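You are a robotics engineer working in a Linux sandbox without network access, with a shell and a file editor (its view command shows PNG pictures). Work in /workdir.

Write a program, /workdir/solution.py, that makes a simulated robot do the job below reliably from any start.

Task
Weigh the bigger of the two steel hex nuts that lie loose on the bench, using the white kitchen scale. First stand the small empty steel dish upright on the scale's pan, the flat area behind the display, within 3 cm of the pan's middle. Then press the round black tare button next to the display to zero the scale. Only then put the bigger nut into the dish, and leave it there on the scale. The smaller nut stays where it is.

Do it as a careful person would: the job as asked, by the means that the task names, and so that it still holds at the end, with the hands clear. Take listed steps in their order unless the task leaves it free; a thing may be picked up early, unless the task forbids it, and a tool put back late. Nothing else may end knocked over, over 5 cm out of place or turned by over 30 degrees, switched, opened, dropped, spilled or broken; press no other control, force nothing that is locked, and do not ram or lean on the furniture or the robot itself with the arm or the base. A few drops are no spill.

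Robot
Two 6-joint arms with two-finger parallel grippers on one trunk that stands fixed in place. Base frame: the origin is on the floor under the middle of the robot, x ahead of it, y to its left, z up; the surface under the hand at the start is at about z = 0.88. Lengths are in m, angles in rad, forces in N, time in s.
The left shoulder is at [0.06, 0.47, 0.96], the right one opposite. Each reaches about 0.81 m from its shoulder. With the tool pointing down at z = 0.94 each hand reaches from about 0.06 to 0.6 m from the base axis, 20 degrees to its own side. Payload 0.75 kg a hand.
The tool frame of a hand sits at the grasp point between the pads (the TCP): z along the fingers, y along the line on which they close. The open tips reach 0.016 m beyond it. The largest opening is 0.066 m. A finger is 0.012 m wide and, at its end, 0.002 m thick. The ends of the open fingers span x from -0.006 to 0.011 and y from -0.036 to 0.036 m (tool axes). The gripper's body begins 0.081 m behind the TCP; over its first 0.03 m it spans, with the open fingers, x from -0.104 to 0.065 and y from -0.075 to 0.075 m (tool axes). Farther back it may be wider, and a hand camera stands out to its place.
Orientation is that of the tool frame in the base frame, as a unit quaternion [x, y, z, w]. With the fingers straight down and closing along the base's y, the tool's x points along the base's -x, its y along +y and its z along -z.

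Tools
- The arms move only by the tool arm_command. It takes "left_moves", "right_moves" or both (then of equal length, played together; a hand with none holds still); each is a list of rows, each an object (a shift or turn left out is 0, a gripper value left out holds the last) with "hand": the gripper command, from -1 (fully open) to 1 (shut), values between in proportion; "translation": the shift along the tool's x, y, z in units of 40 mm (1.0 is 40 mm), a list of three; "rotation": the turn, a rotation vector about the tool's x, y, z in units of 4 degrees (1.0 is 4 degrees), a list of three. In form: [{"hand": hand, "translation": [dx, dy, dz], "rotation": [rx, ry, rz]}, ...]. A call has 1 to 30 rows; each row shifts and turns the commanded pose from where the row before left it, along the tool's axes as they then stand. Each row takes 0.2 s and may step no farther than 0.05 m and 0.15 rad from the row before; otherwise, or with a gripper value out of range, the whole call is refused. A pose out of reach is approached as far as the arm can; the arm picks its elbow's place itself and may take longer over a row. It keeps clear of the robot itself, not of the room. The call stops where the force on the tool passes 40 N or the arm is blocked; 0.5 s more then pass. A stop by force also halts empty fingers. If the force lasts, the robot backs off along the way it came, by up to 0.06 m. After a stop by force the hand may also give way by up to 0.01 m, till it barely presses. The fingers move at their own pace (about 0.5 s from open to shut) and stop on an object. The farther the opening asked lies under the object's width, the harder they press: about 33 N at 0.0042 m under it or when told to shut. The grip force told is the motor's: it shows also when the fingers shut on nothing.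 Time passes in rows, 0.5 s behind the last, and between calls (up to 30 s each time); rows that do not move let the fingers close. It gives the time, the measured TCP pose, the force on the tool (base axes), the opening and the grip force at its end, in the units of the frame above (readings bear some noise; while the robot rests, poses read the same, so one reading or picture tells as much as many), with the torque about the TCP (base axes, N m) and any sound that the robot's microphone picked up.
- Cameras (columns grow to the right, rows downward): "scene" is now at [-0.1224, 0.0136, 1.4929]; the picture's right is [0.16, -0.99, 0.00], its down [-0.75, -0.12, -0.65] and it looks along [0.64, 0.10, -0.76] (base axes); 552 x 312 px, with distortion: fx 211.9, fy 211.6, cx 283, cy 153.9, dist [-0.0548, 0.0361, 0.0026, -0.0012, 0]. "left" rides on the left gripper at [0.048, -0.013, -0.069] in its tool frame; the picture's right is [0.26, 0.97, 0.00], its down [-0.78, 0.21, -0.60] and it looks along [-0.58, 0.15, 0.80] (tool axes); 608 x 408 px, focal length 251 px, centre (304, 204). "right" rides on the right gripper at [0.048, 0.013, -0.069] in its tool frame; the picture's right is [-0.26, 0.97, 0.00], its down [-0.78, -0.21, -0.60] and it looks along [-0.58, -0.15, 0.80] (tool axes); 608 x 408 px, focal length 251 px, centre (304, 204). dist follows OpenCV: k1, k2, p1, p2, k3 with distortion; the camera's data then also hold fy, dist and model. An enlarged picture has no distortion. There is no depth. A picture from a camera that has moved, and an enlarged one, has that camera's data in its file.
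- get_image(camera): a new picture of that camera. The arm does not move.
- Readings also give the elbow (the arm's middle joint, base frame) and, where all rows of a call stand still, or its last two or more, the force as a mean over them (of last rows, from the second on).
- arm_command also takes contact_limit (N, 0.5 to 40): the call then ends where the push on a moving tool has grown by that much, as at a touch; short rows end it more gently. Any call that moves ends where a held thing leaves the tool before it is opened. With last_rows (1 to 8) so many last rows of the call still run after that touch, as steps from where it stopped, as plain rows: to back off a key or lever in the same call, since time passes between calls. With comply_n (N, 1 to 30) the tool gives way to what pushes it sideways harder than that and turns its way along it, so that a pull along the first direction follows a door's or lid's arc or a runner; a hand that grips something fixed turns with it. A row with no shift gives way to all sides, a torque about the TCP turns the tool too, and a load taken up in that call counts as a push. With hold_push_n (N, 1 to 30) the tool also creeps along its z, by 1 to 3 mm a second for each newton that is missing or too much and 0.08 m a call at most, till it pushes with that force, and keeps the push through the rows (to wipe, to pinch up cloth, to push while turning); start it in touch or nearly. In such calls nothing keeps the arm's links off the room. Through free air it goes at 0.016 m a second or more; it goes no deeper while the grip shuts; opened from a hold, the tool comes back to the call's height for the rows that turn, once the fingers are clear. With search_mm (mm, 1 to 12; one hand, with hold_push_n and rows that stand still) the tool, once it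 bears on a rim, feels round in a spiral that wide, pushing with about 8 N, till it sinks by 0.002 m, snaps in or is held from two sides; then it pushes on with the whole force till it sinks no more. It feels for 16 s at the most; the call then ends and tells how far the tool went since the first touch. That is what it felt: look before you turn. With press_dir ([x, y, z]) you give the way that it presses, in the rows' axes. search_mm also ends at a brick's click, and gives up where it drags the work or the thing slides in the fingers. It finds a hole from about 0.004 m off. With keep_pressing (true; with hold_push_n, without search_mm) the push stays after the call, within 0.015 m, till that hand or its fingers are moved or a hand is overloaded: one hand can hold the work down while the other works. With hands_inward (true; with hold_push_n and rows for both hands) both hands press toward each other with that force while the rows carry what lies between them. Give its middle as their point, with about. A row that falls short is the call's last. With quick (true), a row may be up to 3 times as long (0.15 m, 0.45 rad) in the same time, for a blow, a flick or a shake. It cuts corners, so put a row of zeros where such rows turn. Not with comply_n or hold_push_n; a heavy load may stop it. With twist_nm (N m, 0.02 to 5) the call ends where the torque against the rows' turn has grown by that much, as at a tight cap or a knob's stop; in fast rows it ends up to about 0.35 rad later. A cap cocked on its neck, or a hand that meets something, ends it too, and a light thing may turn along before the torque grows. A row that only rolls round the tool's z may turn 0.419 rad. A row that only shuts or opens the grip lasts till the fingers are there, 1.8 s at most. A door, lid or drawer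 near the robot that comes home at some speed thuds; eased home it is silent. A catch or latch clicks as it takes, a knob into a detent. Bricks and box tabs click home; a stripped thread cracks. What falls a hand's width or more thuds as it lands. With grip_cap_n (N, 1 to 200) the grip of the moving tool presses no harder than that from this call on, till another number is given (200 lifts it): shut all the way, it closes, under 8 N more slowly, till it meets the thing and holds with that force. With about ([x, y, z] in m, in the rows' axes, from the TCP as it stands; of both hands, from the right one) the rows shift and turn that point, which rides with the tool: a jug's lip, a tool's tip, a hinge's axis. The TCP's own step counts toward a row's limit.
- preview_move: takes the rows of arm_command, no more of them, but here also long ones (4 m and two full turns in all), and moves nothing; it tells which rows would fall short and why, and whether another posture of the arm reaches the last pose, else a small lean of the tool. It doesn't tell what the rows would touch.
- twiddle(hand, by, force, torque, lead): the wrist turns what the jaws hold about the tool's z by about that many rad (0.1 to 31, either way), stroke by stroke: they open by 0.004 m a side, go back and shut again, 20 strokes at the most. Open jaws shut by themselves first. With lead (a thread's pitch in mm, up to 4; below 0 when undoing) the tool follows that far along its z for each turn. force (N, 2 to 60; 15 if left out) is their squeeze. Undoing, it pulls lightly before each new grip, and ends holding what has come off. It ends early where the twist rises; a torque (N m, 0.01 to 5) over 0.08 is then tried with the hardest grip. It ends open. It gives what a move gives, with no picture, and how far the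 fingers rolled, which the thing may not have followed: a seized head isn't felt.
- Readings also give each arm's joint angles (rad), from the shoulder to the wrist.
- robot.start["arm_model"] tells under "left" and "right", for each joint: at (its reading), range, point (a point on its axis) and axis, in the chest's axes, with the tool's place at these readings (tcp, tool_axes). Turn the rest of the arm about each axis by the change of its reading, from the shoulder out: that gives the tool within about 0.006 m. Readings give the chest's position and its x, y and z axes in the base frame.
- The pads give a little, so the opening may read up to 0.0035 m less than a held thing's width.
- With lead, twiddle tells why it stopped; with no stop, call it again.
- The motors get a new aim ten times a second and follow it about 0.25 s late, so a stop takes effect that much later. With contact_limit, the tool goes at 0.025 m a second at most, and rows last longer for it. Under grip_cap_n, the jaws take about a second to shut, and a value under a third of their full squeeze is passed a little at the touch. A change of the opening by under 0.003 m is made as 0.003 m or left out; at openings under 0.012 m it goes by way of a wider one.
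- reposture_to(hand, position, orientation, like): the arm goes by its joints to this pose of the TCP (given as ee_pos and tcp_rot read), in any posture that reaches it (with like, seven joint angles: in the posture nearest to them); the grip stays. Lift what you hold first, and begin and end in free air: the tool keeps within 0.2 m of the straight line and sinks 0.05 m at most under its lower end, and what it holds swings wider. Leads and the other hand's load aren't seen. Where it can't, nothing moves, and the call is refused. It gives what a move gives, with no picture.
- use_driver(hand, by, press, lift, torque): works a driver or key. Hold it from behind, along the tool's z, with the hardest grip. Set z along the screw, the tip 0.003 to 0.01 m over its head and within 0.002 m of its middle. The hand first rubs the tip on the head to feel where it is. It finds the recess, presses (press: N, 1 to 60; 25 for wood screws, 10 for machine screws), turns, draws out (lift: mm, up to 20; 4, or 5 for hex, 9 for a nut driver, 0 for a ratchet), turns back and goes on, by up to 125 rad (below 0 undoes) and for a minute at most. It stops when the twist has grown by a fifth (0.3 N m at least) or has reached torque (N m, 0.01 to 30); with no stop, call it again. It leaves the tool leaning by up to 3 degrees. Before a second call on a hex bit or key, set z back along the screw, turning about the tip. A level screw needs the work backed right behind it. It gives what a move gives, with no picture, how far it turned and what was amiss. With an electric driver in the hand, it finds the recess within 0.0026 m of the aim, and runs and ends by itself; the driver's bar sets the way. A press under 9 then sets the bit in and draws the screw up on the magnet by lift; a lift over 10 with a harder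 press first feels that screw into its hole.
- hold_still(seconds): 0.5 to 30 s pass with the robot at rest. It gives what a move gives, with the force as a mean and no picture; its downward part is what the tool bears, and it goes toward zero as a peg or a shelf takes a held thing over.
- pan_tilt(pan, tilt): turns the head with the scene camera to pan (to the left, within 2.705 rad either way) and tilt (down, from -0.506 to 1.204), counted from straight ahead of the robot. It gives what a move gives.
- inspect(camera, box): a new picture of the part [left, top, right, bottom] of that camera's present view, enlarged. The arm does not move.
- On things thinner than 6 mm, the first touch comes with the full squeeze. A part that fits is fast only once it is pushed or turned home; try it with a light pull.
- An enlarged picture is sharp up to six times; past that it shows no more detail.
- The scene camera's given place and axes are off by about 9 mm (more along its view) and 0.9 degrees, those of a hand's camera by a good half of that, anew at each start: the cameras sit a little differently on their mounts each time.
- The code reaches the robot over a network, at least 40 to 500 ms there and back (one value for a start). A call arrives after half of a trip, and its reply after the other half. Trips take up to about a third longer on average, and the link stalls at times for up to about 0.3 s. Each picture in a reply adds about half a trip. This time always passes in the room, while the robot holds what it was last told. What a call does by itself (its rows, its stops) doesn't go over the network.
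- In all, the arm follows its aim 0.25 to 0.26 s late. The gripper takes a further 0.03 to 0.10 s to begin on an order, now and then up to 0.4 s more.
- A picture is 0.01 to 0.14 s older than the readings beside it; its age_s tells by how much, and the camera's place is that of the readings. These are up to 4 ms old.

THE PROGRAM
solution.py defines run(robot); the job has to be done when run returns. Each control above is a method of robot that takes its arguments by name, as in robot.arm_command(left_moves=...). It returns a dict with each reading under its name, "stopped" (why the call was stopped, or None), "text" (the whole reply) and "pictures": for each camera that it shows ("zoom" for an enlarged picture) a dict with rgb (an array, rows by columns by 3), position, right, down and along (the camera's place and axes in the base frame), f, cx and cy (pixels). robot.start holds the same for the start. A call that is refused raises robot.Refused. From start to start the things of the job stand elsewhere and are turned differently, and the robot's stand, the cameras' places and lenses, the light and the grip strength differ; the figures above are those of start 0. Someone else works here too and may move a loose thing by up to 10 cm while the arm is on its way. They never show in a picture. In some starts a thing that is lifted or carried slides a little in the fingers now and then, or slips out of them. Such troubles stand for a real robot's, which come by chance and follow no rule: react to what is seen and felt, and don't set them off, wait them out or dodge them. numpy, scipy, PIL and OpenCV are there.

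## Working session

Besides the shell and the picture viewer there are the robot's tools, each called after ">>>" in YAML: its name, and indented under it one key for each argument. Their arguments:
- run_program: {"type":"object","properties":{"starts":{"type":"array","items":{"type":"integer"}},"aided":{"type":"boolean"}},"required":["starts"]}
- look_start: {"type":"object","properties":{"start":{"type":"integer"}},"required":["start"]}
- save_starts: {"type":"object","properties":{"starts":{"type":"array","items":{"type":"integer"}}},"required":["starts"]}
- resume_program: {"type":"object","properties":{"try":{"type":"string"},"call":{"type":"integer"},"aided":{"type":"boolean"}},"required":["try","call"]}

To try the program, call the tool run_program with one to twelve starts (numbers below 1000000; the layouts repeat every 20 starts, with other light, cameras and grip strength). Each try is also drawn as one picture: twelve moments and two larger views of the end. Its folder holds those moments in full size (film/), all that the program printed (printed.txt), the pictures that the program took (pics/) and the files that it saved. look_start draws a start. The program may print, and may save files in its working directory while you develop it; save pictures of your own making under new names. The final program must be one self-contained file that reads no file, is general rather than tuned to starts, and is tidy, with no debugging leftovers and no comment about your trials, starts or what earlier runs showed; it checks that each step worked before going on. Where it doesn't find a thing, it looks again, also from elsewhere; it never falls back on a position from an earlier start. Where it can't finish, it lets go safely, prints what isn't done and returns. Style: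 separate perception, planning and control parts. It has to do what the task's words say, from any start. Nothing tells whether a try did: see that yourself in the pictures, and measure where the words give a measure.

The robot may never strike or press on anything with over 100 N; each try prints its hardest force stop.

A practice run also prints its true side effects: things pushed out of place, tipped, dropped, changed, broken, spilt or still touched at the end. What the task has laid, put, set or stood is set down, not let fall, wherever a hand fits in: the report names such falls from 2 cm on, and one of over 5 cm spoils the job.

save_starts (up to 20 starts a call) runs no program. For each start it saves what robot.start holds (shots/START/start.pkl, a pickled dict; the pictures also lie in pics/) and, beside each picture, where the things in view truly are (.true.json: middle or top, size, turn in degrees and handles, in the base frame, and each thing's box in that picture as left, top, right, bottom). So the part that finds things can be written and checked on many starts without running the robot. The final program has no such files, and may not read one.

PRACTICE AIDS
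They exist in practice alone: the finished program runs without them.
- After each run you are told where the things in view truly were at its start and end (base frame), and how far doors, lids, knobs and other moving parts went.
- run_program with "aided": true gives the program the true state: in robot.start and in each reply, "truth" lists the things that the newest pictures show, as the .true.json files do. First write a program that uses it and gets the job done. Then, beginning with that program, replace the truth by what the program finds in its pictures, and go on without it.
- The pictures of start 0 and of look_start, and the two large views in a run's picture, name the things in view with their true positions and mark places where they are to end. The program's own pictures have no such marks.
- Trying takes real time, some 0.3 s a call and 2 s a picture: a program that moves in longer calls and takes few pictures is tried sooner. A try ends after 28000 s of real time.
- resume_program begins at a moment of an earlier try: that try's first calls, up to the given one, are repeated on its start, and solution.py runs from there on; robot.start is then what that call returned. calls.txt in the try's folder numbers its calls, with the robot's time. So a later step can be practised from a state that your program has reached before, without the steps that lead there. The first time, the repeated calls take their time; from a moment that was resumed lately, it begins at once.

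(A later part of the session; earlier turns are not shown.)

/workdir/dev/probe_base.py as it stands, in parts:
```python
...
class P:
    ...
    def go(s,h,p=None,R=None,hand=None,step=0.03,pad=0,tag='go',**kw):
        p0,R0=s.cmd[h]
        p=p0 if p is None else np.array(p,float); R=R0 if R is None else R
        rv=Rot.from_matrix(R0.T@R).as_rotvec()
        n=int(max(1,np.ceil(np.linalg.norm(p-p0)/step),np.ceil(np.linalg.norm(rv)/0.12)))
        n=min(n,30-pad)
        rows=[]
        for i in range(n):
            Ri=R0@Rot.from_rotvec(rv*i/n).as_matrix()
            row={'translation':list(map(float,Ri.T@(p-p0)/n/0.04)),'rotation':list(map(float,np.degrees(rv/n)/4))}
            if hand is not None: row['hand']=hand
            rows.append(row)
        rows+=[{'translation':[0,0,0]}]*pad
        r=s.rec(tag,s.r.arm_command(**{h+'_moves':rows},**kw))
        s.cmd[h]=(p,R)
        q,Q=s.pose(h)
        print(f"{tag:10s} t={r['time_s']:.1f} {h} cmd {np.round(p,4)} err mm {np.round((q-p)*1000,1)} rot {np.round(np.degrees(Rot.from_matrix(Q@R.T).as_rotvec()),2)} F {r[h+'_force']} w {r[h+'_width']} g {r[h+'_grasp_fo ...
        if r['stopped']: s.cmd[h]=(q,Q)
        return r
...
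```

>>> run_program:
  starts: [0,7]
  aided: true

```text
start 0: the program ran to its end; ended at 127 s after 104 calls; force stops 0; side effects: none; picture: runs/003_start0/film.png
truly, at the start (base frame, m): grit dish middle [0.406, -0.219, 0.898], turned 94.0 degrees; kitchen scale pan top [0.408, 0.01, 0.898], turned -90.0 degrees; kitchen scale tare button middle [0.304, -0.045, 0.899], slid to -0.0 (shut 0.0, open 0.002); m-sixteen hex nut middle [0.437, 0.3, 0.886], turned -4.0 degrees; kitchen scale middle [0.39, 0.01, 0.889], turned -90.0 degrees; right wire nail middle [0.56, 0.105, 0.926], slid to 0.0 (shut 0.0, open 0.016); left wire nail middle [0.56, 0.175, 0.926], slid to 0.0 (shut 0.0, open 0.016); plywood feeder base middle [0.57, -0.26, 0.886], turned -87.0 degrees; nailed rail middle [0.56, 0.14, 0.897], turned -90.0 degrees; right wood screw middle [0.56, 0.27, 0.925], slid to -0.0 (shut 0.0, open 0.018); mesh vent frame middle [0.595, -0.06, 0.889], turned -92.0 degrees; screwed cleat middle [0.56, 0.31, 0.897], turned -90.0 degrees; beech peg middle [0.64, 0.14, 0.926], slid to 0.0 (shut 0.0, open 0.014); beech makers plaque middle [0.56, -0.42, 0.887], turned -93.0 degrees; pegged joint middle [0.64, 0.14, 0.9], turned -90.0 degrees
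truly, at the end (base frame, m): grit dish middle [0.406, -0.219, 0.898], turned 94.0 degrees; kitchen scale pan top [0.408, 0.01, 0.898], turned -90.0 degrees; kitchen scale tare button middle [0.304, -0.045, 0.899], slid to -0.0 (shut 0.0, open 0.002); m-sixteen hex nut middle [0.437, 0.3, 0.886], turned -4.0 degrees; m-ten hex nut middle [0.41, 0.26, 0.884], turned -90.0 degrees; right wood screw middle [0.56, 0.27, 0.925], slid to -0.0 (shut 0.0, open 0.018); left wire nail middle [0.56, 0.175, 0.926], slid to 0.0 (shut 0.0, open 0.016); left wood screw middle [0.56, 0.35, 0.925], slid to -0.0 (shut 0.0, open 0.018); screwed cleat middle [0.56, 0.31, 0.897], turned -90.0 degrees; right wire nail middle [0.56, 0.105, 0.926], slid to 0.0 (shut 0.0, open 0.016); nailed rail middle [0.56, 0.14, 0.897], turned -90.0 degrees; kitchen scale middle [0.39, 0.01, 0.889], turned -90.0 degrees; plywood feeder base middle [0.57, -0.26, 0.886], turned -87.0 degrees; beech peg middle [0.64, 0.14, 0.926], slid to 0.0 (shut 0.0, open 0.014); old batten middle [0.635, 0.31, 0.897], turned -90.0 degrees; beech makers plaque middle [0.56, -0.42, 0.887], turned -93.0 degrees
truly, parts that move: kitchen scale tare button slides from 0 (shut) to 2 (open) mm: -0 at the start, -0 to -0 on the way, -0 at the end; right wire nail slides from 0 (shut) to 16 (open) mm: 0 at the start, 0 to 0 on the way, 0 at the end; left wire nail slides from 0 (shut) to 16 (open) mm: 0 at the start, 0 to 0 on the way, 0 at the end; right wood screw slides from 0 (shut) to 18 (open) mm: -0 at the start, -0 to -0 on the way, -0 at the end; beech peg slides from 0 (shut) to 14 (open) mm: 0 at the start, 0 to 0 on the way, 0 at the end; left wood screw slides from 0 (shut) to 18 (open) mm: -0 at the start, -0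 to -0 on the way, -0 at the end; top left bench drawer slides from 0 (shut) to 421 (open) mm: 0 at the start, 0 to 0 on the way, 0 at the end; old screw slides from 0 (shut) to 18 (open) mm: 18 at the start, 18 to 18 on the way, 18 at the end
] w 0.0 g 25.9 stop None {}
cl4        t=95.0 left cmd [0.33 0.2  0.88] err mm [ 0.9 -3.2 16.9] rot [-0.8  -0.69  0.  ] F [3.5, -3.7, 5.8] w 0.0 g 25.5 stop stopped in row 19 (left hand): the force on the tool changed by as much as was asked; the commanded pose now lies on the row's line, as far along as the tool got {'stopped in row 19 (left hand)': "the force on the tool changed by as much as was asked; the commanded pose now lies on the row's line, as far along as the tool got"}
go         t=96.4 left cmd [0.3309 0.1968 0.8969] err mm [ 0.  -0.1  0. ] rot [0. 0. 0.] F [3.9, -3.7, 6.4] w 0.0 g 26.3 stop None {}
go         t=97.7 left cmd [0.3309 0.1968 0.8969] err mm [0. 0. 0.] rot [0. 0. 0.] F [3.1, -3.2, 5.4] w 0.0 g 25.5 stop None {}
go         t=99.4 left cmd [0.33 0.2  0.96] err mm [ -2.1   0.7 -11.9] rot [ 1.14  1.15 -0.01] F [-0.7, -1.0, -10.0] w 0.0 g 25.2 stop None {}
go         t=101.7 left cmd [0.33 0.25 1.17] err mm [-4.2  0.8  1.8] rot [-0.34 -0.11 -0.11] F [-13.1, 9.2, -13.7] w 0.066 g 0.0 stop None {}
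go         t=104.0 right cmd [ 0.33 -0.25  1.05] err mm [  1.4   0.6 -13.6] rot [-1.49  1.83 -0.34] F [13.4, 11.0, 5.9] w 0.066 g 0.0 stop None {}
go         t=106.0 right cmd [ 0.33 -0.25  0.98] err mm [-1.1 -1.9 -2.8] rot [-0.34  0.46 -0.34] F [1.9, 0.9, 7.0] w 0.066 g 0.1 stop None {}
go         t=108.5 right cmd [ 0.33 -0.25  0.98] err mm [-0.6 -2.  -5.3] rot [-0.48  0.46 -0.68] F [-3.9, -3.7, 0.5] w 0.066 g 0.0 stop None {}
go         t=111.7 right cmd [ 0.33 -0.25  0.98] err mm [-1.  -1.6 -6.9] rot [-0.6   0.87 -0.02] F [-6.1, -5.0, -2.4] w 0.066 g 0.0 stop None {}
go         t=114.1 right cmd [ 0.42 -0.33  0.98] err mm [-2.3 -2.7 -7. ] rot [-0.46  1.15 -0.34] F [-13.8, -4.7, -4.2] w 0.066 g 0.2 stop None {}
go         t=117.9 right cmd [ 0.3  -0.02  1.  ] err mm [  2.9  -3.  -10. ] rot [-1.03  0.69 -0.34] F [-9.4, -18.6, -4.8] w 0.066 g 0.0 stop None {}
go         t=119.8 right cmd [ 0.42 -0.02  1.  ] err mm [-32.3  -1.   -8.3] rot [-0.69  0.69 -0.46] F [-10.2, -12.7, -3.3] w 0.066 g 0.1 stop None {}
go         t=123.3 right cmd [ 0.33 -0.25  1.05] err mm [-34.2   1.1 -13.5] rot [-1.15  1.49 -0.46] F [10.7, 10.9, 3.2] w 0.033 g 0.1 stop None {}
go         t=125.1 right cmd [ 0.33 -0.25  1.05] err mm [-34.    0.4 -13.3] rot [-1.26  1.37 -0.46] F [10.9, 11.5, 4.0] w 0.0 g 25.9 stop None {}
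go         t=127.0 right cmd [ 0.33 -0.25  1.17] err mm [-34.7   0.2  -8.3] rot [-0.46  0.46 -0.34] F [-11.3, -8.1, -12.5] w 0.066 g 0.0 stop None {}

start 7: the program ran to its end; ended at 120 s after 104 calls; force stops 0; side effects: none; picture: runs/003_start7/film.png
truly, at the start (base frame, m): grit dish middle [0.327, -0.235, 0.898], turned -136.0 degrees; kitchen scale pan top [0.408, 0.06, 0.898], turned -90.0 degrees; kitchen scale tare button middle [0.304, 0.005, 0.899], slid to -0.0 (shut 0.0, open 0.002); m-sixteen hex nut middle [0.352, 0.213, 0.886], turned 176.0 degrees; kitchen scale middle [0.39, 0.06, 0.889], turned -90.0 degrees; right wire nail middle [0.56, 0.155, 0.926], slid to 0.0 (shut 0.0, open 0.016); m-ten hex nut middle [0.41, 0.31, 0.884], turned -90.0 degrees; nailed rail middle [0.56, 0.19, 0.897], turned -90.0 degrees; plywood feeder base middle [0.57, -0.21, 0.886], turned -87.0 degrees; mesh vent frame middle [0.595, -0.01, 0.889], turned -92.0 degrees; beech makers plaque middle [0.56, -0.37, 0.887], turned -93.0 degrees; beech peg middle [0.64, 0.19, 0.926], slid to 0.0 (shut 0.0, open 0.014); pegged joint middle [0.64, 0.19, 0.9], turned -90.0 degrees
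truly, at the end (base frame, m): grit dish middle [0.327, -0.235, 0.898], turned -136.0 degrees; kitchen scale pan top [0.408, 0.06, 0.898], turned -90.0 degrees; kitchen scale tare button middle [0.304, 0.005, 0.899], slid to -0.0 (shut 0.0, open 0.002); m-sixteen hex nut middle [0.352, 0.213, 0.886], turned 176.0 degrees; m-ten hex nut middle [0.41, 0.31, 0.884], turned -90.0 degrees; left wire nail middle [0.56, 0.225, 0.926], slid to 0.0 (shut 0.0, open 0.016); kitchen scale middle [0.39, 0.06, 0.889], turned -90.0 degrees; right wood screw middle [0.56, 0.32, 0.925], slid to -0.0 (shut 0.0, open 0.018); right wire nail middle [0.56, 0.155, 0.926], slid to 0.0 (shut 0.0, open 0.016); nailed rail middle [0.56, 0.19, 0.897], turned -90.0 degrees; screwed cleat middle [0.56, 0.36, 0.897], turned -90.0 degrees; plywood feeder base middle [0.57, -0.21, 0.886], turned -87.0 degrees; beech makers plaque middle [0.56, -0.37, 0.887], turned -93.0 degrees; pegged joint middle [0.64, 0.19, 0.9], turned -90.0 degrees; old batten middle [0.635, 0.36, 0.897], turned -90.0 degrees
truly, parts that move: kitchen scale tare button slides from 0 (shut) to 2 (open) mm: -0 at the start, -0 to -0 on the way, -0 at the end; right wire nail slides from 0 (shut) to 16 (open) mm: 0 at the start, 0 to 0 on the way, 0 at the end; beech peg slides from 0 (shut) to 14 (open) mm: 0 at the start, 0 to 0 on the way, 0 at the end; left wire nail slides from 0 (shut) to 16 (open) mm: 0 at the start, 0 to 0 on the way, 0 at the end; right wood screw slides from 0 (shut) to 18 (open) mm: -0 at the start, -0 to -0 on the way, -0 at the end; left wood screw slides from 0 (shut) to 18 (open) mm: -0 at the start, -0 to -0 on the way, -0 at the end; old screw slides from 0 (shut) to 18 (open) mm: 18 at the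 start, 18 to 18 on the way, 18 at the end; top left bench drawer slides from 0 (shut) to 421 (open) mm: 0 at the start, 0 to 0 on the way, 0 at the end
0 g 22.8 stop None {}
cl4        t=89.8 left cmd [0.33 0.2  0.88] err mm [ 2.9 -0.9 14.8] rot [-0.46 -0.46  0.  ] F [-0.3, 0.5, -0.4] w 0.0 g 23.3 stop stopped in row 19 (left hand): the force on the tool changed by as much as was asked; the commanded pose now lies on the row's line, as far along as the tool got {'stopped in row 19 (left hand)': "the force on the tool changed by as much as was asked; the commanded pose now lies on the row's line, as far along as the tool got"}
go         t=91.0 left cmd [0.3329 0.1991 0.8948] err mm [-0.9  1.   0. ] rot [ 0.11  0.46 -0.  ] F [-0.3, -0.1, -1.5] w 0.0 g 23.0 stop None {}
go         t=92.3 left cmd [0.3329 0.1991 0.8948] err mm [-1.1  1.1  0. ] rot [ 0.23  0.46 -0.  ] F [-0.1, 0.2, -0.7] w 0.0 g 22.4 stop None {}
go         t=93.9 left cmd [0.33 0.2  0.96] err mm [ -3.4   3.1 -11.3] rot [ 1.37  1.72 -0.01] F [0.1, 0.8, -8.7] w 0.0 g 22.6 stop None {}
go         t=96.3 left cmd [0.33 0.25 1.17] err mm [-2.6  0.8  1.2] rot [0.23 0.46 0.11] F [-12.3, 8.6, -15.3] w 0.0655 g 0.1 stop None {}
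go         t=98.3 right cmd [ 0.33 -0.25  1.05] err mm [ 2.1  1.1 -8. ] rot [-0.69  1.15  0.11] F [13.2, 11.5, 6.5] w 0.066 g 0.1 stop None {}
go         t=100.2 right cmd [ 0.33 -0.25  0.98] err mm [-0.6 -1.1  4.7] rot [ 0.34 -0.23  0.  ] F [1.3, 0.0, 6.6] w 0.066 g 0.0 stop None {}
go         t=102.5 right cmd [ 0.33 -0.25  0.98] err mm [-0.2  0.2  1.7] rot [ 0.17 -0.19 -0.2 ] F [3.0, 2.8, 5.6] w 0.066 g 0.0 stop None {}
go         t=105.5 right cmd [ 0.33 -0.25  0.98] err mm [-1.5  0.8  1.2] rot [0.17 0.19 0.45] F [-8.8, -5.9, -3.1] w 0.066 g 0.0 stop None {}
go         t=107.8 right cmd [ 0.42 -0.33  0.98] err mm [-5.   1.2 -1.8] rot [ 0.11  0.34 -0.23] F [-14.7, -4.6, -5.1] w 0.066 g 0.0 stop None {}
go         t=111.5 right cmd [ 0.3  -0.02  1.  ] err mm [-0.9 -2.6  1.7] rot [-0.34  0.23 -0.23] F [-12.5, -23.1, -8.3] w 0.066 g 0.0 stop None {}
go         t=113.0 right cmd [ 0.42 -0.02  1.  ] err mm [-36.1   1.9  -0.2] rot [ 0.    0.   -0.23] F [-5.5, -6.7, 0.7] w 0.066 g 0.0 stop None {}
go         t=116.2 right cmd [ 0.33 -0.25  1.05] err mm [-33.    3.4  -7.6] rot [-0.57  0.46 -0.11] F [11.5, 11.5, 3.2] w 0.033 g 0.0 stop None {}
go         t=117.9 right cmd [ 0.33 -0.25  1.05] err mm [-33.4   3.   -7.6] rot [-0.69  0.57 -0.11] F [8.2, 10.1, 1.9] w 0.0 g 22.6 stop None {}
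go         t=119.6 right cmd [ 0.33 -0.25  1.17] err mm [-38.4  -1.4  -2.8] rot [ 0.    0.   -0.23] F [-9.0, -9.9, -12.0] w 0.066 g 0.0 stop None {}
```

```bash
cd /workdir; cut -c1-150 runs/003_start0/printed.txt | grep -v "^right_\|^chest" | head -95; python3 - <<'E'
import pickle
L=pickle.load(open('runs/003_start0/log.pkl','rb'))
for t,r,l in L:
    if 'right_ee_pos' in r and abs(r['right_ee_pos'][0]-0.3877)<0.002: print(r['text'])
E
```

```text
go         t=3.2 left cmd [0.33 0.25 1.17] err mm [  2.1  -4.5 -11.4] rot [0.57 1.26 0.34] F [0.1, 0.2, -10.6] w 0.066 g 0.0 stop None {}
go         t=4.7 right cmd [ 0.33 -0.25  1.17] err mm [ 2.8  3.3 -9.8] rot [-0.8   1.15 -0.23] F [0.0, 1.5, -8.3] w 0.066 g 0.0 stop None {}
go         t=8.2 left cmd [0.33 0.25 1.05] err mm [ 1.8 -2.4 -5. ] rot [0.23 1.03 0.34] F [13.7, -11.4, 6.6] w 0.066 g 0.1 stop None {}
go         t=10.2 left cmd [0.33 0.25 0.98] err mm [ 0.2 -0.4  6.8] rot [-1.03 -0.46  0.23] F [2.3, -2.6, 8.2] w 0.066 g 0.0 stop None {}
go         t=12.6 left cmd [0.33 0.25 0.98] err mm [-0.1 -0.4  5.4] rot [-0.74 -0.32  0.13] F [4.2, -1.7, 7.0] w 0.066 g 0.1 stop None {}
go         t=16.0 left cmd [0.33 0.25 0.98] err mm [-0.3 -0.5  4.5] rot [-0.89 -0.24  0.2 ] F [-0.1, -1.2, 3.6] w 0.066 g 0.0 stop None {}
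go         t=18.5 left cmd [0.42 0.33 0.98] err mm [-1.5  0.7  1.7] rot [-0.92 -0.11 -0.34] F [-15.5, 5.0, -6.3] w 0.066 g 0.0 stop None {}
go         t=22.4 left cmd [0.3  0.02 1.  ] err mm [1.  1.9 2.9] rot [-0.34 -0.23  0.  ] F [-12.2, 25.0, -9.8] w 0.066 g 0.0 stop None {}
go         t=24.1 left cmd [0.42 0.02 1.  ] err mm [-35.6   0.    2.3] rot [-0.11  0.    0.11] F [-12.1, 15.9, -5.6] w 0.066 g 0.1 stop None {}
go         t=27.5 left cmd [0.33 0.25 1.05] err mm [-32.7  -1.2  -3.7] rot [-0.23  0.34  0.11] F [11.3, -12.3, 4.3] w 0.033 g 0.1 stop None {}
go         t=29.3 left cmd [0.33 0.25 1.05] err mm [-33.2  -0.8  -4.2] rot [-0.23  0.46  0.11] F [12.2, -11.2, 5.0] w 0.0 g 25.5 stop None {}
go         t=31.6 left cmd [0.33 0.2  0.96] err mm [-36.7   0.9   8.7] rot [-1.15 -0.46  0.11] F [2.2, -1.2, 6.4] w 0.0 g 25.8 stop None {}
small      t=32.5 left cmd [0.331 0.2   0.96 ] err mm [-37.6   1.    7.7] rot [-1.15 -0.46  0.11] F [-0.1, -2.0, 5.9] w 0.0 g 25.6 stop None {}
small      t=33.4 left cmd [0.332 0.2   0.96 ] err mm [-38.3   1.2   6.9] rot [-1.03 -0.34  0.11] F [-1.1, 0.5, 4.9] w 0.0 g 25.2 stop None {}
small      t=34.3 left cmd [0.333 0.2   0.96 ] err mm [-38.6   1.6   5. ] rot [-0.8  -0.23  0.11] F [-4.6, 3.9, 1.7] w 0.0 g 25.7 stop None {}
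small      t=35.2 left cmd [0.335 0.2   0.96 ] err mm [-39.5   2.4   4. ] rot [-0.69 -0.11  0.11] F [-8.9, 8.5, -1.4] w 0.0 g 25.6 stop None {}
small      t=36.2 left cmd [0.334 0.2   0.96 ] err mm [-38.3   2.6   3.6] rot [-0.57  0.    0.11] F [-7.1, 6.9, -1.0] w 0.0 g 25.9 stop None {}
small      t=37.1 left cmd [0.333 0.2   0.96 ] err mm [-37.3   2.6   3.6] rot [-0.57  0.    0.11] F [-4.6, 4.2, 0.2] w 0.0 g 25.6 stop None {}
small      t=38.0 left cmd [0.332 0.2   0.96 ] err mm [-36.2   2.4   3.6] rot [-0.69  0.    0.11] F [0.7, 1.0, 4.1] w 0.0 g 25.7 stop None {}
small      t=38.9 left cmd [0.331 0.2   0.96 ] err mm [-35.5   2.    3.6] rot [-0.69 -0.11  0.11] F [1.7, 0.0, 3.8] w 0.0 g 25.9 stop None {}
small      t=39.9 left cmd [0.33 0.2  0.96] err mm [-35.3   1.1   3.6] rot [-0.69 -0.11  0.11] F [4.2, -2.6, 4.8] w 0.0 g 25.5 stop None {}
small      t=40.8 left cmd [0.33  0.201 0.96 ] err mm [-35.5   0.4   3.2] rot [-0.69  0.    0.11] F [4.3, -6.1, 6.2] w 0.0 g 25.9 stop None {}
small      t=41.7 left cmd [0.33  0.202 0.96 ] err mm [-35.5  -0.6   3.2] rot [-0.69  0.    0.11] F [4.8, -5.8, 6.5] w 0.0 g 26.2 stop None {}
small      t=42.6 left cmd [0.33  0.203 0.96 ] err mm [-35.9  -0.7   1.9] rot [-0.46  0.11  0.11] F [5.1, -7.1, 5.1] w 0.0 g 25.7 stop None {}
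small      t=43.5 left cmd [0.33  0.205 0.96 ] err mm [-36.2  -0.3  -0.2] rot [-0.23  0.34  0.11] F [6.6, -9.5, 3.6] w 0.0 g 25.8 stop None {}
small      t=44.5 left cmd [0.33  0.204 0.96 ] err mm [-36.2   0.8  -0.2] rot [-0.23  0.34  0.11] F [7.5, -9.8, 2.7] w 0.0 g 25.3 stop None {}
small      t=45.4 left cmd [0.33  0.203 0.96 ] err mm [-36.2   1.8  -0.2] rot [-0.23  0.34  0.11] F [4.5, -6.1, 2.3] w 0.0 g 25.3 stop None {}
small      t=46.3 left cmd [0.33  0.202 0.96 ] err mm [-36.6   2.5  -0.2] rot [-0.23  0.34  0.11] F [0.2, 0.5, -1.1] w 0.0 g 25.5 stop None {}
small      t=47.2 left cmd [0.33  0.201 0.96 ] err mm [-36.8   3.2  -0.1] rot [-0.23  0.34  0.11] F [0.6, 0.7, -0.7] w 0.0 g 25.4 stop None {}
small      t=48.1 left cmd [0.33 0.2  0.96] err mm [-37.1   3.9  -0.1] rot [-0.23  0.34  0.11] F [-5.1, 5.7, -3.1] w 0.0 g 25.6 stop None {}
small      t=49.1 left cmd [0.33  0.2   0.961] err mm [-37.3   3.7  -1.1] rot [-0.23  0.34  0.11] F [-5.7, 8.4, -4.3] w 0.0 g 26.0 stop None {}
small      t=50.0 left cmd [0.33  0.2   0.962] err mm [-36.6   3.2  -0.8] rot [-0.34  0.23  0.11] F [-8.3, 9.0, -7.0] w 0.0 g 25.7 stop None {}
small      t=50.9 left cmd [0.33  0.2   0.963] err mm [-36.9   3.5  -1.5] rot [-0.23  0.34  0.11] F [-6.3, 7.7, -7.3] w 0.0 g 25.7 stop None {}
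small      t=51.9 left cmd [0.33  0.2   0.965] err mm [-37.3   3.7  -3.1] rot [-0.11  0.46  0.11] F [-5.5, 7.3, -8.2] w 0.0 g 25.6 stop None {}
small      t=52.8 left cmd [0.33  0.2   0.964] err mm [-37.3   3.7  -2.1] rot [-0.11  0.46  0.11] F [-5.0, 7.7, -6.6] w 0.0 g 26.5 stop None {}
small      t=53.7 left cmd [0.33  0.2   0.963] err mm [-37.3   3.7  -1.1] rot [-0.11  0.46  0.11] F [-2.1, 3.2, -3.7] w 0.0 g 25.8 stop None {}
small      t=54.6 left cmd [0.33  0.2   0.962] err mm [-37.3   3.7  -0.2] rot [-0.11  0.46  0.11] F [-3.3, 3.4, -1.5] w 0.0 g 25.6 stop None {}
small      t=55.5 left cmd [0.33  0.2   0.961] err mm [-36.9   3.2   0.9] rot [-0.34  0.34  0.11] F [0.5, 0.1, 1.1] w 0.0 g 25.9 stop None {}
small      t=56.5 left cmd [0.33 0.2  0.96] err mm [-36.4   2.8   1.7] rot [-0.34  0.23  0.11] F [-0.7, 1.6, 1.1] w 0.0 g 25.6 stop None {}
go         t=58.0 left cmd [0.33  0.2   0.925] err mm [-35.1   1.3   6.5] rot [-1.15 -0.46  0.11] F [1.9, -2.1, 7.7] w 0.0 g 25.9 stop None {}
touch      t=59.3 left cmd [0.33 0.2  0.92] err mm [-35.1   1.1   7. ] rot [-1.15 -0.46  0.11] F [2.1, -1.8, 7.9] w 0.0 g 25.8 stop None {}
touch      t=60.7 left cmd [0.33  0.2   0.918] err mm [-34.4   0.7   6.4] rot [-1.15 -0.46  0.11] F [1.5, 0.2, 6.9] w 0.0 g 25.6 stop None {}
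touch      t=62.0 left cmd [0.33  0.2   0.916] err mm [-33.9   0.2   6.7] rot [-1.15 -0.46  0.11] F [1.2, -1.8, 7.9] w 0.0 g 25.5 stop None {}
touch      t=63.3 left cmd [0.33  0.2   0.914] err mm [-34.4   0.7   7.3] rot [-1.15 -0.46  0.11] F [2.2, -0.7, 7.3] w 0.0 g 25.8 stop None {}
touch      t=64.7 left cmd [0.33  0.2   0.912] err mm [-34.5   0.8   6.5] rot [-1.03 -0.34  0.23] F [3.0, -1.8, 7.7] w 0.0 g 26.4 stop None {}
touch      t=66.0 left cmd [0.33 0.2  0.91] err mm [-34.1   0.2   7.2] rot [-1.15 -0.46  0.23] F [2.8, -1.7, 7.3] w 0.0 g 26.0 stop None {}
touch      t=67.3 left cmd [0.33  0.2   0.908] err mm [-34.4   0.6   7. ] rot [-1.15 -0.46  0.23] F [3.0, -2.1, 7.6] w 0.0 g 25.7 stop None {}
touch      t=68.6 left cmd [0.33  0.2   0.906] err mm [-33.9  -0.2   7.1] rot [-1.15 -0.46  0.23] F [2.8, -1.6, 6.4] w 0.0 g 26.3 stop None {}
touch      t=69.9 left cmd [0.33  0.2   0.904] err mm [-34.1   0.3   5.8] rot [-1.03 -0.46  0.23] F [3.6, -2.7, 7.0] w 0.0 g 25.8 stop None {}
touch      t=71.2 left cmd [0.33  0.2   0.902] err mm [-33.9   0.    6.7] rot [-1.15 -0.34  0.23] F [3.4, -2.3, 7.0] w 0.0 g 25.9 stop None {}
touch      t=72.6 left cmd [0.33 0.2  0.9 ] err mm [-33.7   0.    7.1] rot [-1.15 -0.46  0.23] F [2.0, -3.3, 7.6] w 0.0 g 25.5 stop None {}
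touch      t=73.9 left cmd [0.33  0.2   0.898] err mm [-33.5   0.    6.5] rot [-1.15 -0.46  0.23] F [2.1, -1.6, 6.6] w 0.0 g 26.0 stop None {}
touch      t=75.2 left cmd [0.33  0.2   0.896] err mm [-34.4   0.5   5.9] rot [-1.03 -0.46  0.23] F [-0.8, 0.8, 3.9] w 0.0 g 25.7 stop None {}
touch      t=76.5 left cmd [0.33  0.2   0.894] err mm [-33.6  -0.2   7.2] rot [-1.15 -0.46  0.23] F [2.8, -1.4, 7.6] w 0.0 g 25.8 stop None {}
touch      t=77.8 left cmd [0.33  0.2   0.892] err mm [-33.7  -0.2   6.7] rot [-1.15 -0.46  0.23] F [2.9, -2.0, 6.9] w 0.0 g 25.9 stop None {}
touch      t=79.1 left cmd [0.33 0.2  0.89] err mm [-33.7  -0.4   6.9] rot [-1.15 -0.46  0.23] F [2.8, -3.3, 9.9] w 0.0 g 25.2 stop None {}
touch      t=80.5 left cmd [0.33  0.2   0.888] err mm [-33.6  -0.4   8.8] rot [-1.15 -0.57  0.23] F [6.2, -4.8, 17.9] w 0.0 g 26.1 stop None {}
touch      t=81.8 left cmd [0.33  0.2   0.886] err mm [-33.6  -0.4  10.8] rot [-1.15 -0.57  0.23] F [4.9, -4.6, 19.8] w 0.0 g 25.5 stop None {}
go         t=83.3 left cmd [0.33 0.2  0.93] err mm [-38.2   4.7  -9.2] rot [0.69 1.15 0.11] F [-0.2, 1.3, -10.1] w 0.0 g 25.9 stop None {}
cl8        t=84.8 left cmd [0.33 0.2  0.88] err mm [-36.    1.8  40.4] rot [-0.11  0.34  0.11] F [6.8, -6.5, 3.0] w 0.0 g 26.0 stop stopped in row 4 (
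time_s: 84.8
left_ee_pos: [0.294, 0.2018, 0.9204]
left_tcp_rot: [-0.001, 1.0, -0.001, -0.003]
left_force: [6.8, -6.5, 3.0]
left_torque: [0.28, 0.35, 0.03]
left_width: 0.0
left_grasp_force: 26.0
left_joint angles: [0.848, 0.094, 0.0, 1.936, 0.009, 1.115, 0.846]
left_elbow: [0.118, 0.404, 1.253]
left joints allow a turn about the tool's z of: [3.84, -2.094]
head pan, tilt: [0.0, 0.899]
stopped in row 4 (left hand): the force on the tool changed by as much as was asked; the commanded pose now lies on the row's line, as far along as th
go         t=86.1 left cmd [0.294  0.2018 0.9204] err mm [0.1 0.  0. ] rot [0. 0. 0.] F [6.6, -5.9, 2.6] w 0.0 g 26.2 stop None {}
go         t=87.5 left cmd [0.294  0.2018 0.9204] err mm [0.1 0.  0. ] rot [0. 0. 0.] F [5.9, -6.1, 2.9] w 0.0 g 25.8 stop None {}
go         t=89.2 left cmd [0.33 0.2  0.93] err mm [-3.1  0.   3.8] rot [-0.46 -0.34  0.  ] F [-13.1, 11.1, -2.5] w 0.0 g 25.3 stop None {}
go         t=90.5 left cmd [0.33 0.2  0.92] err mm [-0.9 -2.1  7.9] rot [-0.8  -0.69  0.  ] F [1.6, -2.7, 7.3] w 0.0 g 25.9 stop None {}
cl4        t=95.0 left cmd [0.33 0.2  0.88] err mm [ 0.9 -3.2 16.9] rot [-0.8  -0.69  0.  ] F [3.5, -3.7, 5.8] w 0.0 g 25.5 stop stopped in row 19 (le
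go         t=96.4 left cmd [0.3309 0.1968 0.8969] err mm [ 0.  -0.1  0. ] rot [0. 0. 0.] F [3.9, -3.7, 6.4] w 0.0 g 26.3 stop None {}
go         t=97.7 left cmd [0.3309 0.1968 0.8969] err mm [0. 0. 0.] rot [0. 0. 0.] F [3.1, -3.2, 5.4] w 0.0 g 25.5 stop None {}
go         t=99.4 left cmd [0.33 0.2  0.96] err mm [ -2.1   0.7 -11.9] rot [ 1.14  1.15 -0.01] F [-0.7, -1.0, -10.0] w 0.0 g 25.2 stop None {}
go         t=101.7 left cmd [0.33 0.25 1.17] err mm [-4.2  0.8  1.8] rot [-0.34 -0.11 -0.11] F [-13.1, 9.2, -13.7] w 0.066 g 0.0 stop None {}
go         t=104.0 right cmd [ 0.33 -0.25  1.05] err mm [  1.4   0.6 -13.6] rot [-1.49  1.83 -0.34] F [13.4, 11.0, 5.9] w 0.066 g 0.0 stop None {}
go         t=106.0 right cmd [ 0.33 -0.25  0.98] err mm [-1.1 -1.9 -2.8] rot [-0.34  0.46 -0.34] F [1.9, 0.9, 7.0] w 0.066 g 0.1 stop None {}
go         t=108.5 right cmd [ 0.33 -0.25  0.98] err mm [-0.6 -2.  -5.3] rot [-0.48  0.46 -0.68] F [-3.9, -3.7, 0.5] w 0.066 g 0.0 stop None {}
go         t=111.7 right cmd [ 0.33 -0.25  0.98] err mm [-1.  -1.6 -6.9] rot [-0.6   0.87 -0.02] F [-6.1, -5.0, -2.4] w 0.066 g 0.0 stop None {}
go         t=114.1 right cmd [ 0.42 -0.33  0.98] err mm [-2.3 -2.7 -7. ] rot [-0.46  1.15 -0.34] F [-13.8, -4.7, -4.2] w 0.066 g 0.2 stop None {}
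go         t=117.9 right cmd [ 0.3  -0.02  1.  ] err mm [  2.9  -3.  -10. ] rot [-1.03  0.69 -0.34] F [-9.4, -18.6, -4.8] w 0.066 g 0.0 stop None {}
go         t=119.8 right cmd [ 0.42 -0.02  1.  ] err mm [-32.3  -1.   -8.3] rot [-0.69  0.69 -0.46] F [-10.2, -12.7, -3.3] w 0.066 g 0.1 stop None {}
go         t=123.3 right cmd [ 0.33 -0.25  1.05] err mm [-34.2   1.1 -13.5] rot [-1.15  1.49 -0.46] F [10.7, 10.9, 3.2] w 0.033 g 0.1 stop None {}
go         t=125.1 right cmd [ 0.33 -0.25  1.05] err mm [-34.    0.4 -13.3] rot [-1.26  1.37 -0.46] F [10.9, 11.5, 4.0] w 0.0 g 25.9 stop None {}
go         t=127.0 right cmd [ 0.33 -0.25  1.17] err mm [-34.7   0.2  -8.3] rot [-0.46  0.46 -0.34] F [-11.3, -8.1, -12.5] w 0.066 g 0.0 stop None {}
time_s: 119.8
left_ee_pos: [0.3259, 0.2513, 1.1732]
left_tcp_rot: [0.0, 1.0, -0.003, 0.002]
left_force: [-13.2, 9.4, -15.7]
left_torque: [-0.32, -0.26, 0.03]
left_width: 0.066
left_grasp_force: 0.0
left_joint angles: [0.686, 0.019, 0.0, 1.162, 0.003, 1.955, 0.688]
left_elbow: [0.1111, 0.429, 1.259]
right_ee_pos: [0.3877, -0.021, 0.9917]
right_tcp_rot: [0.004, 1.0, -0.006, -0.006]
right_force: [-10.2, -12.7, -3.3]
right_torque: [0.31, -0.25, -0.03]
right_width: 0.066
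right_grasp_force: 0.1
right_joint angles: [0.939, 0.941, 0.0, 0.281, 0.003, 1.937, 0.948]
right_elbow: [0.2239, -0.2461, 1.0892]
right hand out of reach, approached as far as the arm can: row 3 (row 3: the arm is stretched; short by 0.006 m and 0.0 rad)
right joints allow a turn about the tool's z of: [2.094, -4.014]
chest position: [-0.0, 0.0001, 0.9599]
chest axes: [[1.0, 0.0, 0.0], [0.0, 1.0, 0.0], [0.0, 0.0, 1.0]]
head pan, tilt: [0.0, 0.899]
```

```bash
cd /workdir; cat > dev/util.py <<'E'
import pickle,numpy as np,cv2,glob
def load(p): return pickle.load(open(p+'/log.pkl','rb'))
def pics(L,pref=''):
    return [(t,list(r['pictures'].values())[0],l) for t,r,l in L if r.get('pictures') and t!='start' and t.startswith(pref)]
def sheet(ims,name,cols=2,w=608,labels=None):
    out=[]
    for i,im in enumerate(ims):
        if im.ndim==2: im=np.dstack([im]*3)
        im=np.ascontiguousarray(np.clip(im,0,255).astype(np.uint8)[:,:,::-1])
        if w: im=cv2.resize(im,(w,int(im.shape[0]*w/im.shape[1])),interpolation=cv2.INTER_AREA if w<im.shape[1] else cv2.INTER_CUBIC)
        if labels: cv2.putText(im,str(labels[i]),(4,14),0,0.5,(255,0,0),1,cv2.LINE_AA)
        out.append(im)
    W=max(o.shape[1] for o in out); rows=[]
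    for i in range(0,len(out),cols):
        r=out[i:i+cols]; H=max(o.shape[0] for o in r)
        r=[np.pad(o,((0,H-o.shape[0]),(0,W-o.shape[1]),(0,0))) for o in r]
        r+=[np.zeros((H,W,3),np.uint8)]*(cols-len(r)); rows.append(np.hstack(r))
    cv2.imwrite('/workdir/dev/'+name+'.png',np.vstack(rows))
E
cd dev; python3 - <<'E'
from util import *
P=pics(load('../runs/003_start7'))
sel=[p for p in P if p[0].startswith(('map','left'))]
sheet([p[1]['rgb'] for p in sel][:2]+[p[1]['rgb'] for p in sel][3:],'a',cols=3,w=460,labels=[p[0] for p in sel][:2]+[p[0] for p in sel][3:])
E
```

```text
(no output)
```

View /workdir/dev/a.png

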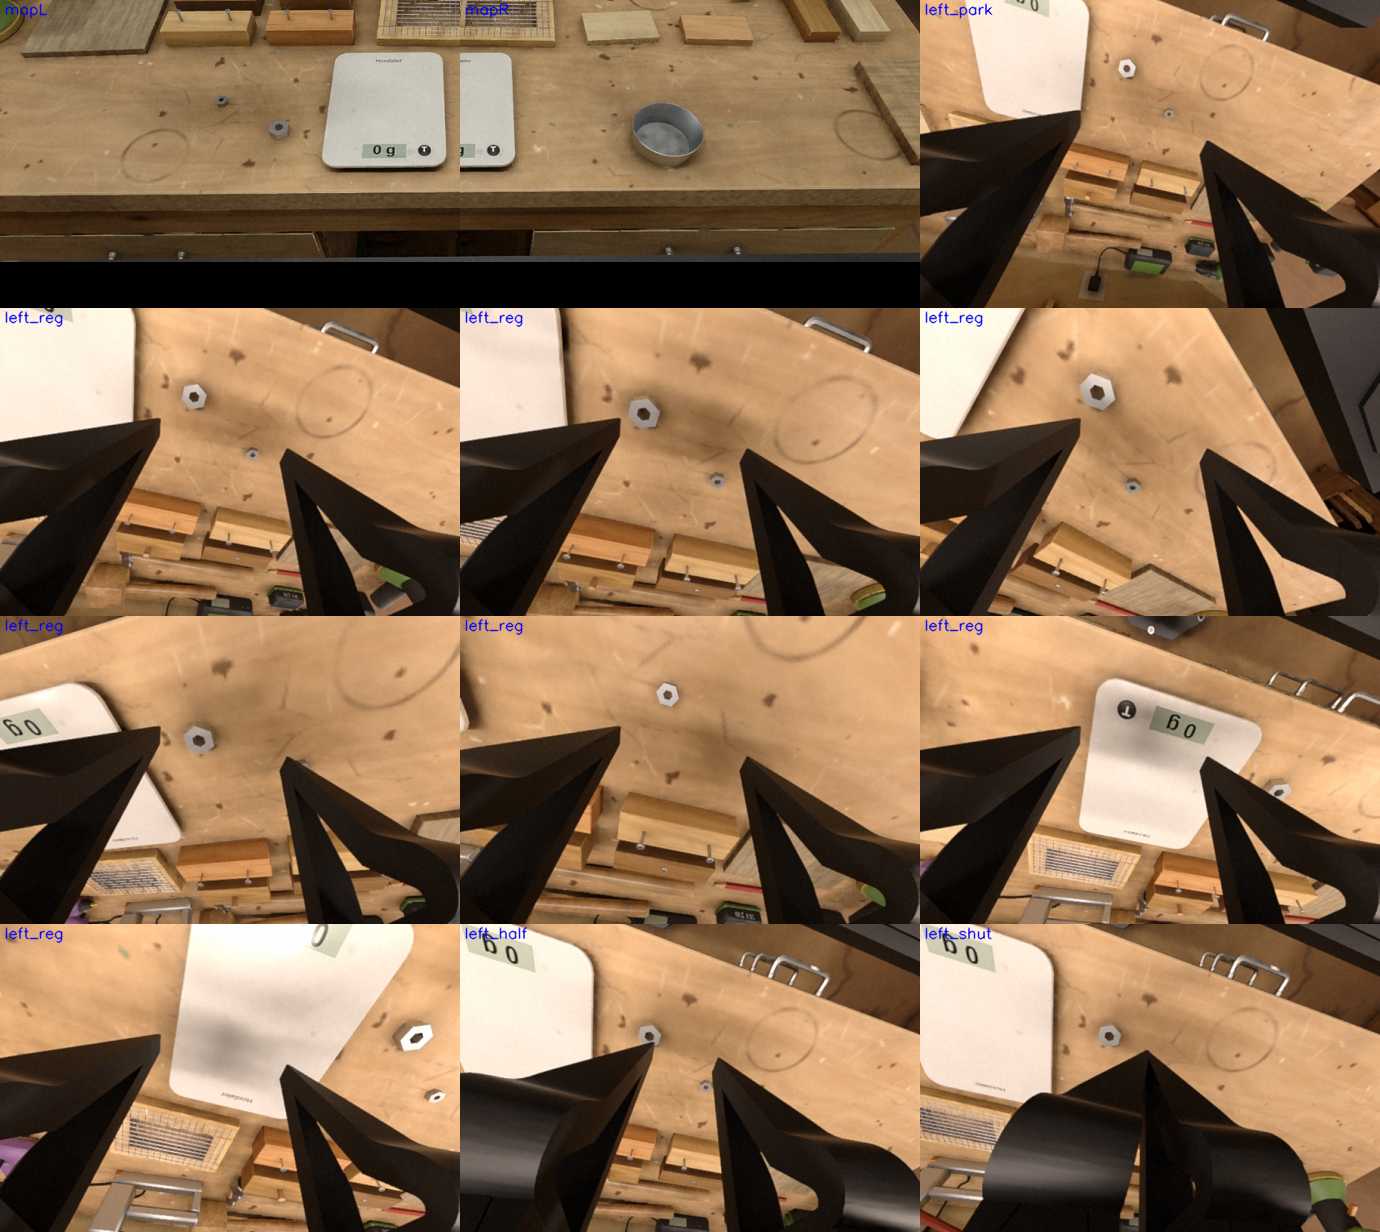

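>>> save_starts:
  starts: [20,21,22,23,24,25,26,27,28,29,30,31,32,33,34,35,36,37,38,39]

```text
shots/20: start.pkl, pics/000_scene.true.json, pics/000_right.true.json, pics/000_left.true.json
shots/21: start.pkl, pics/000_scene.true.json, pics/000_right.true.json, pics/000_left.true.json
shots/22: start.pkl, pics/000_scene.true.json, pics/000_right.true.json, pics/000_left.true.json
shots/23: start.pkl, pics/000_scene.true.json, pics/000_right.true.json, pics/000_left.true.json
shots/24: start.pkl, pics/000_scene.true.json, pics/000_right.true.json, pics/000_left.true.json
shots/25: start.pkl, pics/000_scene.true.json, pics/000_right.true.json, pics/000_left.true.json
shots/26: start.pkl, pics/000_scene.true.json, pics/000_right.true.json, pics/000_left.true.json
shots/27: start.pkl, pics/000_scene.true.json, pics/000_right.true.json, pics/000_left.true.json
shots/28: start.pkl, pics/000_scene.true.json, pics/000_right.true.json, pics/000_left.true.json
shots/29: start.pkl, pics/000_scene.true.json, pics/000_right.true.json, pics/000_left.true.json
shots/30: start.pkl, pics/000_scene.true.json, pics/000_right.true.json, pics/000_left.true.json
shots/31: start.pkl, pics/000_scene.true.json, pics/000_right.true.json, pics/000_left.true.json
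shots/32: start.pkl, pics/000_scene.true.json, pics/000_right.true.json, pics/000_left.true.json
shots/33: start.pkl, pics/000_scene.true.json, pics/000_right.true.json, pics/000_left.true.json
shots/34: start.pkl, pics/000_scene.true.json, pics/000_right.true.json, pics/000_left.true.json
shots/35: start.pkl, pics/000_scene.true.json, pics/000_right.true.json, pics/000_left.true.json
shots/36: start.pkl, pics/000_scene.true.json, pics/000_right.true.json, pics/000_left.true.json
shots/37: start.pkl, pics/000_scene.true.json, pics/000_right.true.json, pics/000_left.true.json
shots/38: start.pkl, pics/000_scene.true.json, pics/000_right.true.json, pics/000_left.true.json
shots/39: start.pkl, pics/000_scene.true.json, pics/000_right.true.json, pics/000_left.true.json
```

>>> save_starts:
  starts: [40,41,42,43,44,45,46,47,48,49,50,51,52,53,54,55,56,57,58,59]

```text
shots/40: start.pkl, pics/000_scene.true.json, pics/000_right.true.json, pics/000_left.true.json
shots/41: start.pkl, pics/000_scene.true.json, pics/000_right.true.json, pics/000_left.true.json
shots/42: start.pkl, pics/000_scene.true.json, pics/000_right.true.json, pics/000_left.true.json
shots/43: start.pkl, pics/000_scene.true.json, pics/000_right.true.json, pics/000_left.true.json
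shots/44: start.pkl, pics/000_scene.true.json, pics/000_right.true.json, pics/000_left.true.json
shots/45: start.pkl, pics/000_scene.true.json, pics/000_right.true.json, pics/000_left.true.json
shots/46: start.pkl, pics/000_scene.true.json, pics/000_right.true.json, pics/000_left.true.json
shots/47: start.pkl, pics/000_scene.true.json, pics/000_right.true.json, pics/000_left.true.json
shots/48: start.pkl, pics/000_scene.true.json, pics/000_right.true.json, pics/000_left.true.json
shots/49: start.pkl, pics/000_scene.true.json, pics/000_right.true.json, pics/000_left.true.json
shots/50: start.pkl, pics/000_scene.true.json, pics/000_right.true.json, pics/000_left.true.json
shots/51: start.pkl, pics/000_scene.true.json, pics/000_right.true.json, pics/000_left.true.json
shots/52: start.pkl, pics/000_scene.true.json, pics/000_right.true.json, pics/000_left.true.json
shots/53: start.pkl, pics/000_scene.true.json, pics/000_right.true.json, pics/000_left.true.json
shots/54: start.pkl, pics/000_scene.true.json, pics/000_right.true.json, pics/000_left.true.json
shots/55: start.pkl, pics/000_scene.true.json, pics/000_right.true.json, pics/000_left.true.json
shots/56: start.pkl, pics/000_scene.true.json, pics/000_right.true.json, pics/000_left.true.json
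shots/57: start.pkl, pics/000_scene.true.json, pics/000_right.true.json, pics/000_left.true.json
shots/58: start.pkl, pics/000_scene.true.json, pics/000_right.true.json, pics/000_left.true.json
shots/59: start.pkl, pics/000_scene.true.json, pics/000_right.true.json, pics/000_left.true.json
```

>>> save_starts:
  starts: [60,61,62,63,64,65,66,67,68,69,70,71,72,73,74,75,76,77,78,79]

```text
shots/60: start.pkl, pics/000_scene.true.json, pics/000_right.true.json, pics/000_left.true.json
shots/61: start.pkl, pics/000_scene.true.json, pics/000_right.true.json, pics/000_left.true.json
shots/62: start.pkl, pics/000_scene.true.json, pics/000_right.true.json, pics/000_left.true.json
shots/63: start.pkl, pics/000_scene.true.json, pics/000_right.true.json, pics/000_left.true.json
shots/64: start.pkl, pics/000_scene.true.json, pics/000_right.true.json, pics/000_left.true.json
shots/65: start.pkl, pics/000_scene.true.json, pics/000_right.true.json, pics/000_left.true.json
shots/66: start.pkl, pics/000_scene.true.json, pics/000_right.true.json, pics/000_left.true.json
shots/67: start.pkl, pics/000_scene.true.json, pics/000_right.true.json, pics/000_left.true.json
shots/68: start.pkl, pics/000_scene.true.json, pics/000_right.true.json, pics/000_left.true.json
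shots/69: start.pkl, pics/000_scene.true.json, pics/000_right.true.json, pics/000_left.true.json
shots/70: start.pkl, pics/000_scene.true.json, pics/000_right.true.json, pics/000_left.true.json
shots/71: start.pkl, pics/000_scene.true.json, pics/000_right.true.json, pics/000_left.true.json
shots/72: start.pkl, pics/000_scene.true.json, pics/000_right.true.json, pics/000_left.true.json
shots/73: start.pkl, pics/000_scene.true.json, pics/000_right.true.json, pics/000_left.true.json
shots/74: start.pkl, pics/000_scene.true.json, pics/000_right.true.json, pics/000_left.true.json
shots/75: start.pkl, pics/000_scene.true.json, pics/000_right.true.json, pics/000_left.true.json
shots/76: start.pkl, pics/000_scene.true.json, pics/000_right.true.json, pics/000_left.true.json
shots/77: start.pkl, pics/000_scene.true.json, pics/000_right.true.json, pics/000_left.true.json
shots/78: start.pkl, pics/000_scene.true.json, pics/000_right.true.json, pics/000_left.true.json
shots/79: start.pkl, pics/000_scene.true.json, pics/000_right.true.json, pics/000_left.true.json
```

```bash
cd /workdir/dev; python3 - <<'E'
from util import *
from scipy.spatial.transform import Rotation as Rot
ims=[];lab=[];M={'left':[],'right':[]}
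for s in range(80):
    d=pickle.load(open(f'../shots/{s}/start.pkl','rb'))
    for h in('left','right'):
        c=d['pictures'][h]; R=Rot.from_quat(d[h+'_tcp_rot']).as_matrix()
        M[h].append(np.r_[R.T@(c['position']-d[h+'_ee_pos']),(R.T@np.c_[c['right'],c['down'],c['along']]).T.ravel(),c['f'],c['cx'],c['cy']])
        if s in (0,3,9,21,33,47):
            im=c['rgb'][100:240,170:440]
            ims.append((255*(im/255.)**0.6)); lab.append(f'{s}{h}')
for h in M: print(h,np.round(np.mean(M[h],0),4),np.round(np.std(M[h],0),4))
sheet(ims,'a',cols=2,w=540,labels=lab)
E
```

```text
left [ 4.650e-02 -1.140e-02 -6.890e-02  2.560e-01  9.667e-01 -3.000e-04
 -7.756e-01  2.052e-01 -5.969e-01 -5.770e-01  1.530e-01  8.023e-01
  2.510e+02  3.040e+02  2.040e+02] [0.0003 0.0002 0.0003 0.0011 0.0003 0.001  0.0008 0.0011 0.001  0.001
 0.001  0.0008 0.     0.     0.    ]
right [ 4.760e-02  1.270e-02 -6.810e-02 -2.561e-01  9.666e-01  2.000e-04
 -7.754e-01 -2.053e-01 -5.971e-01 -5.772e-01 -1.531e-01  8.021e-01
  2.510e+02  3.040e+02  2.040e+02] [0.0003 0.0002 0.0004 0.0011 0.0003 0.001  0.0007 0.001  0.001  0.001
 0.0011 0.0007 0.     0.     0.    ]
```

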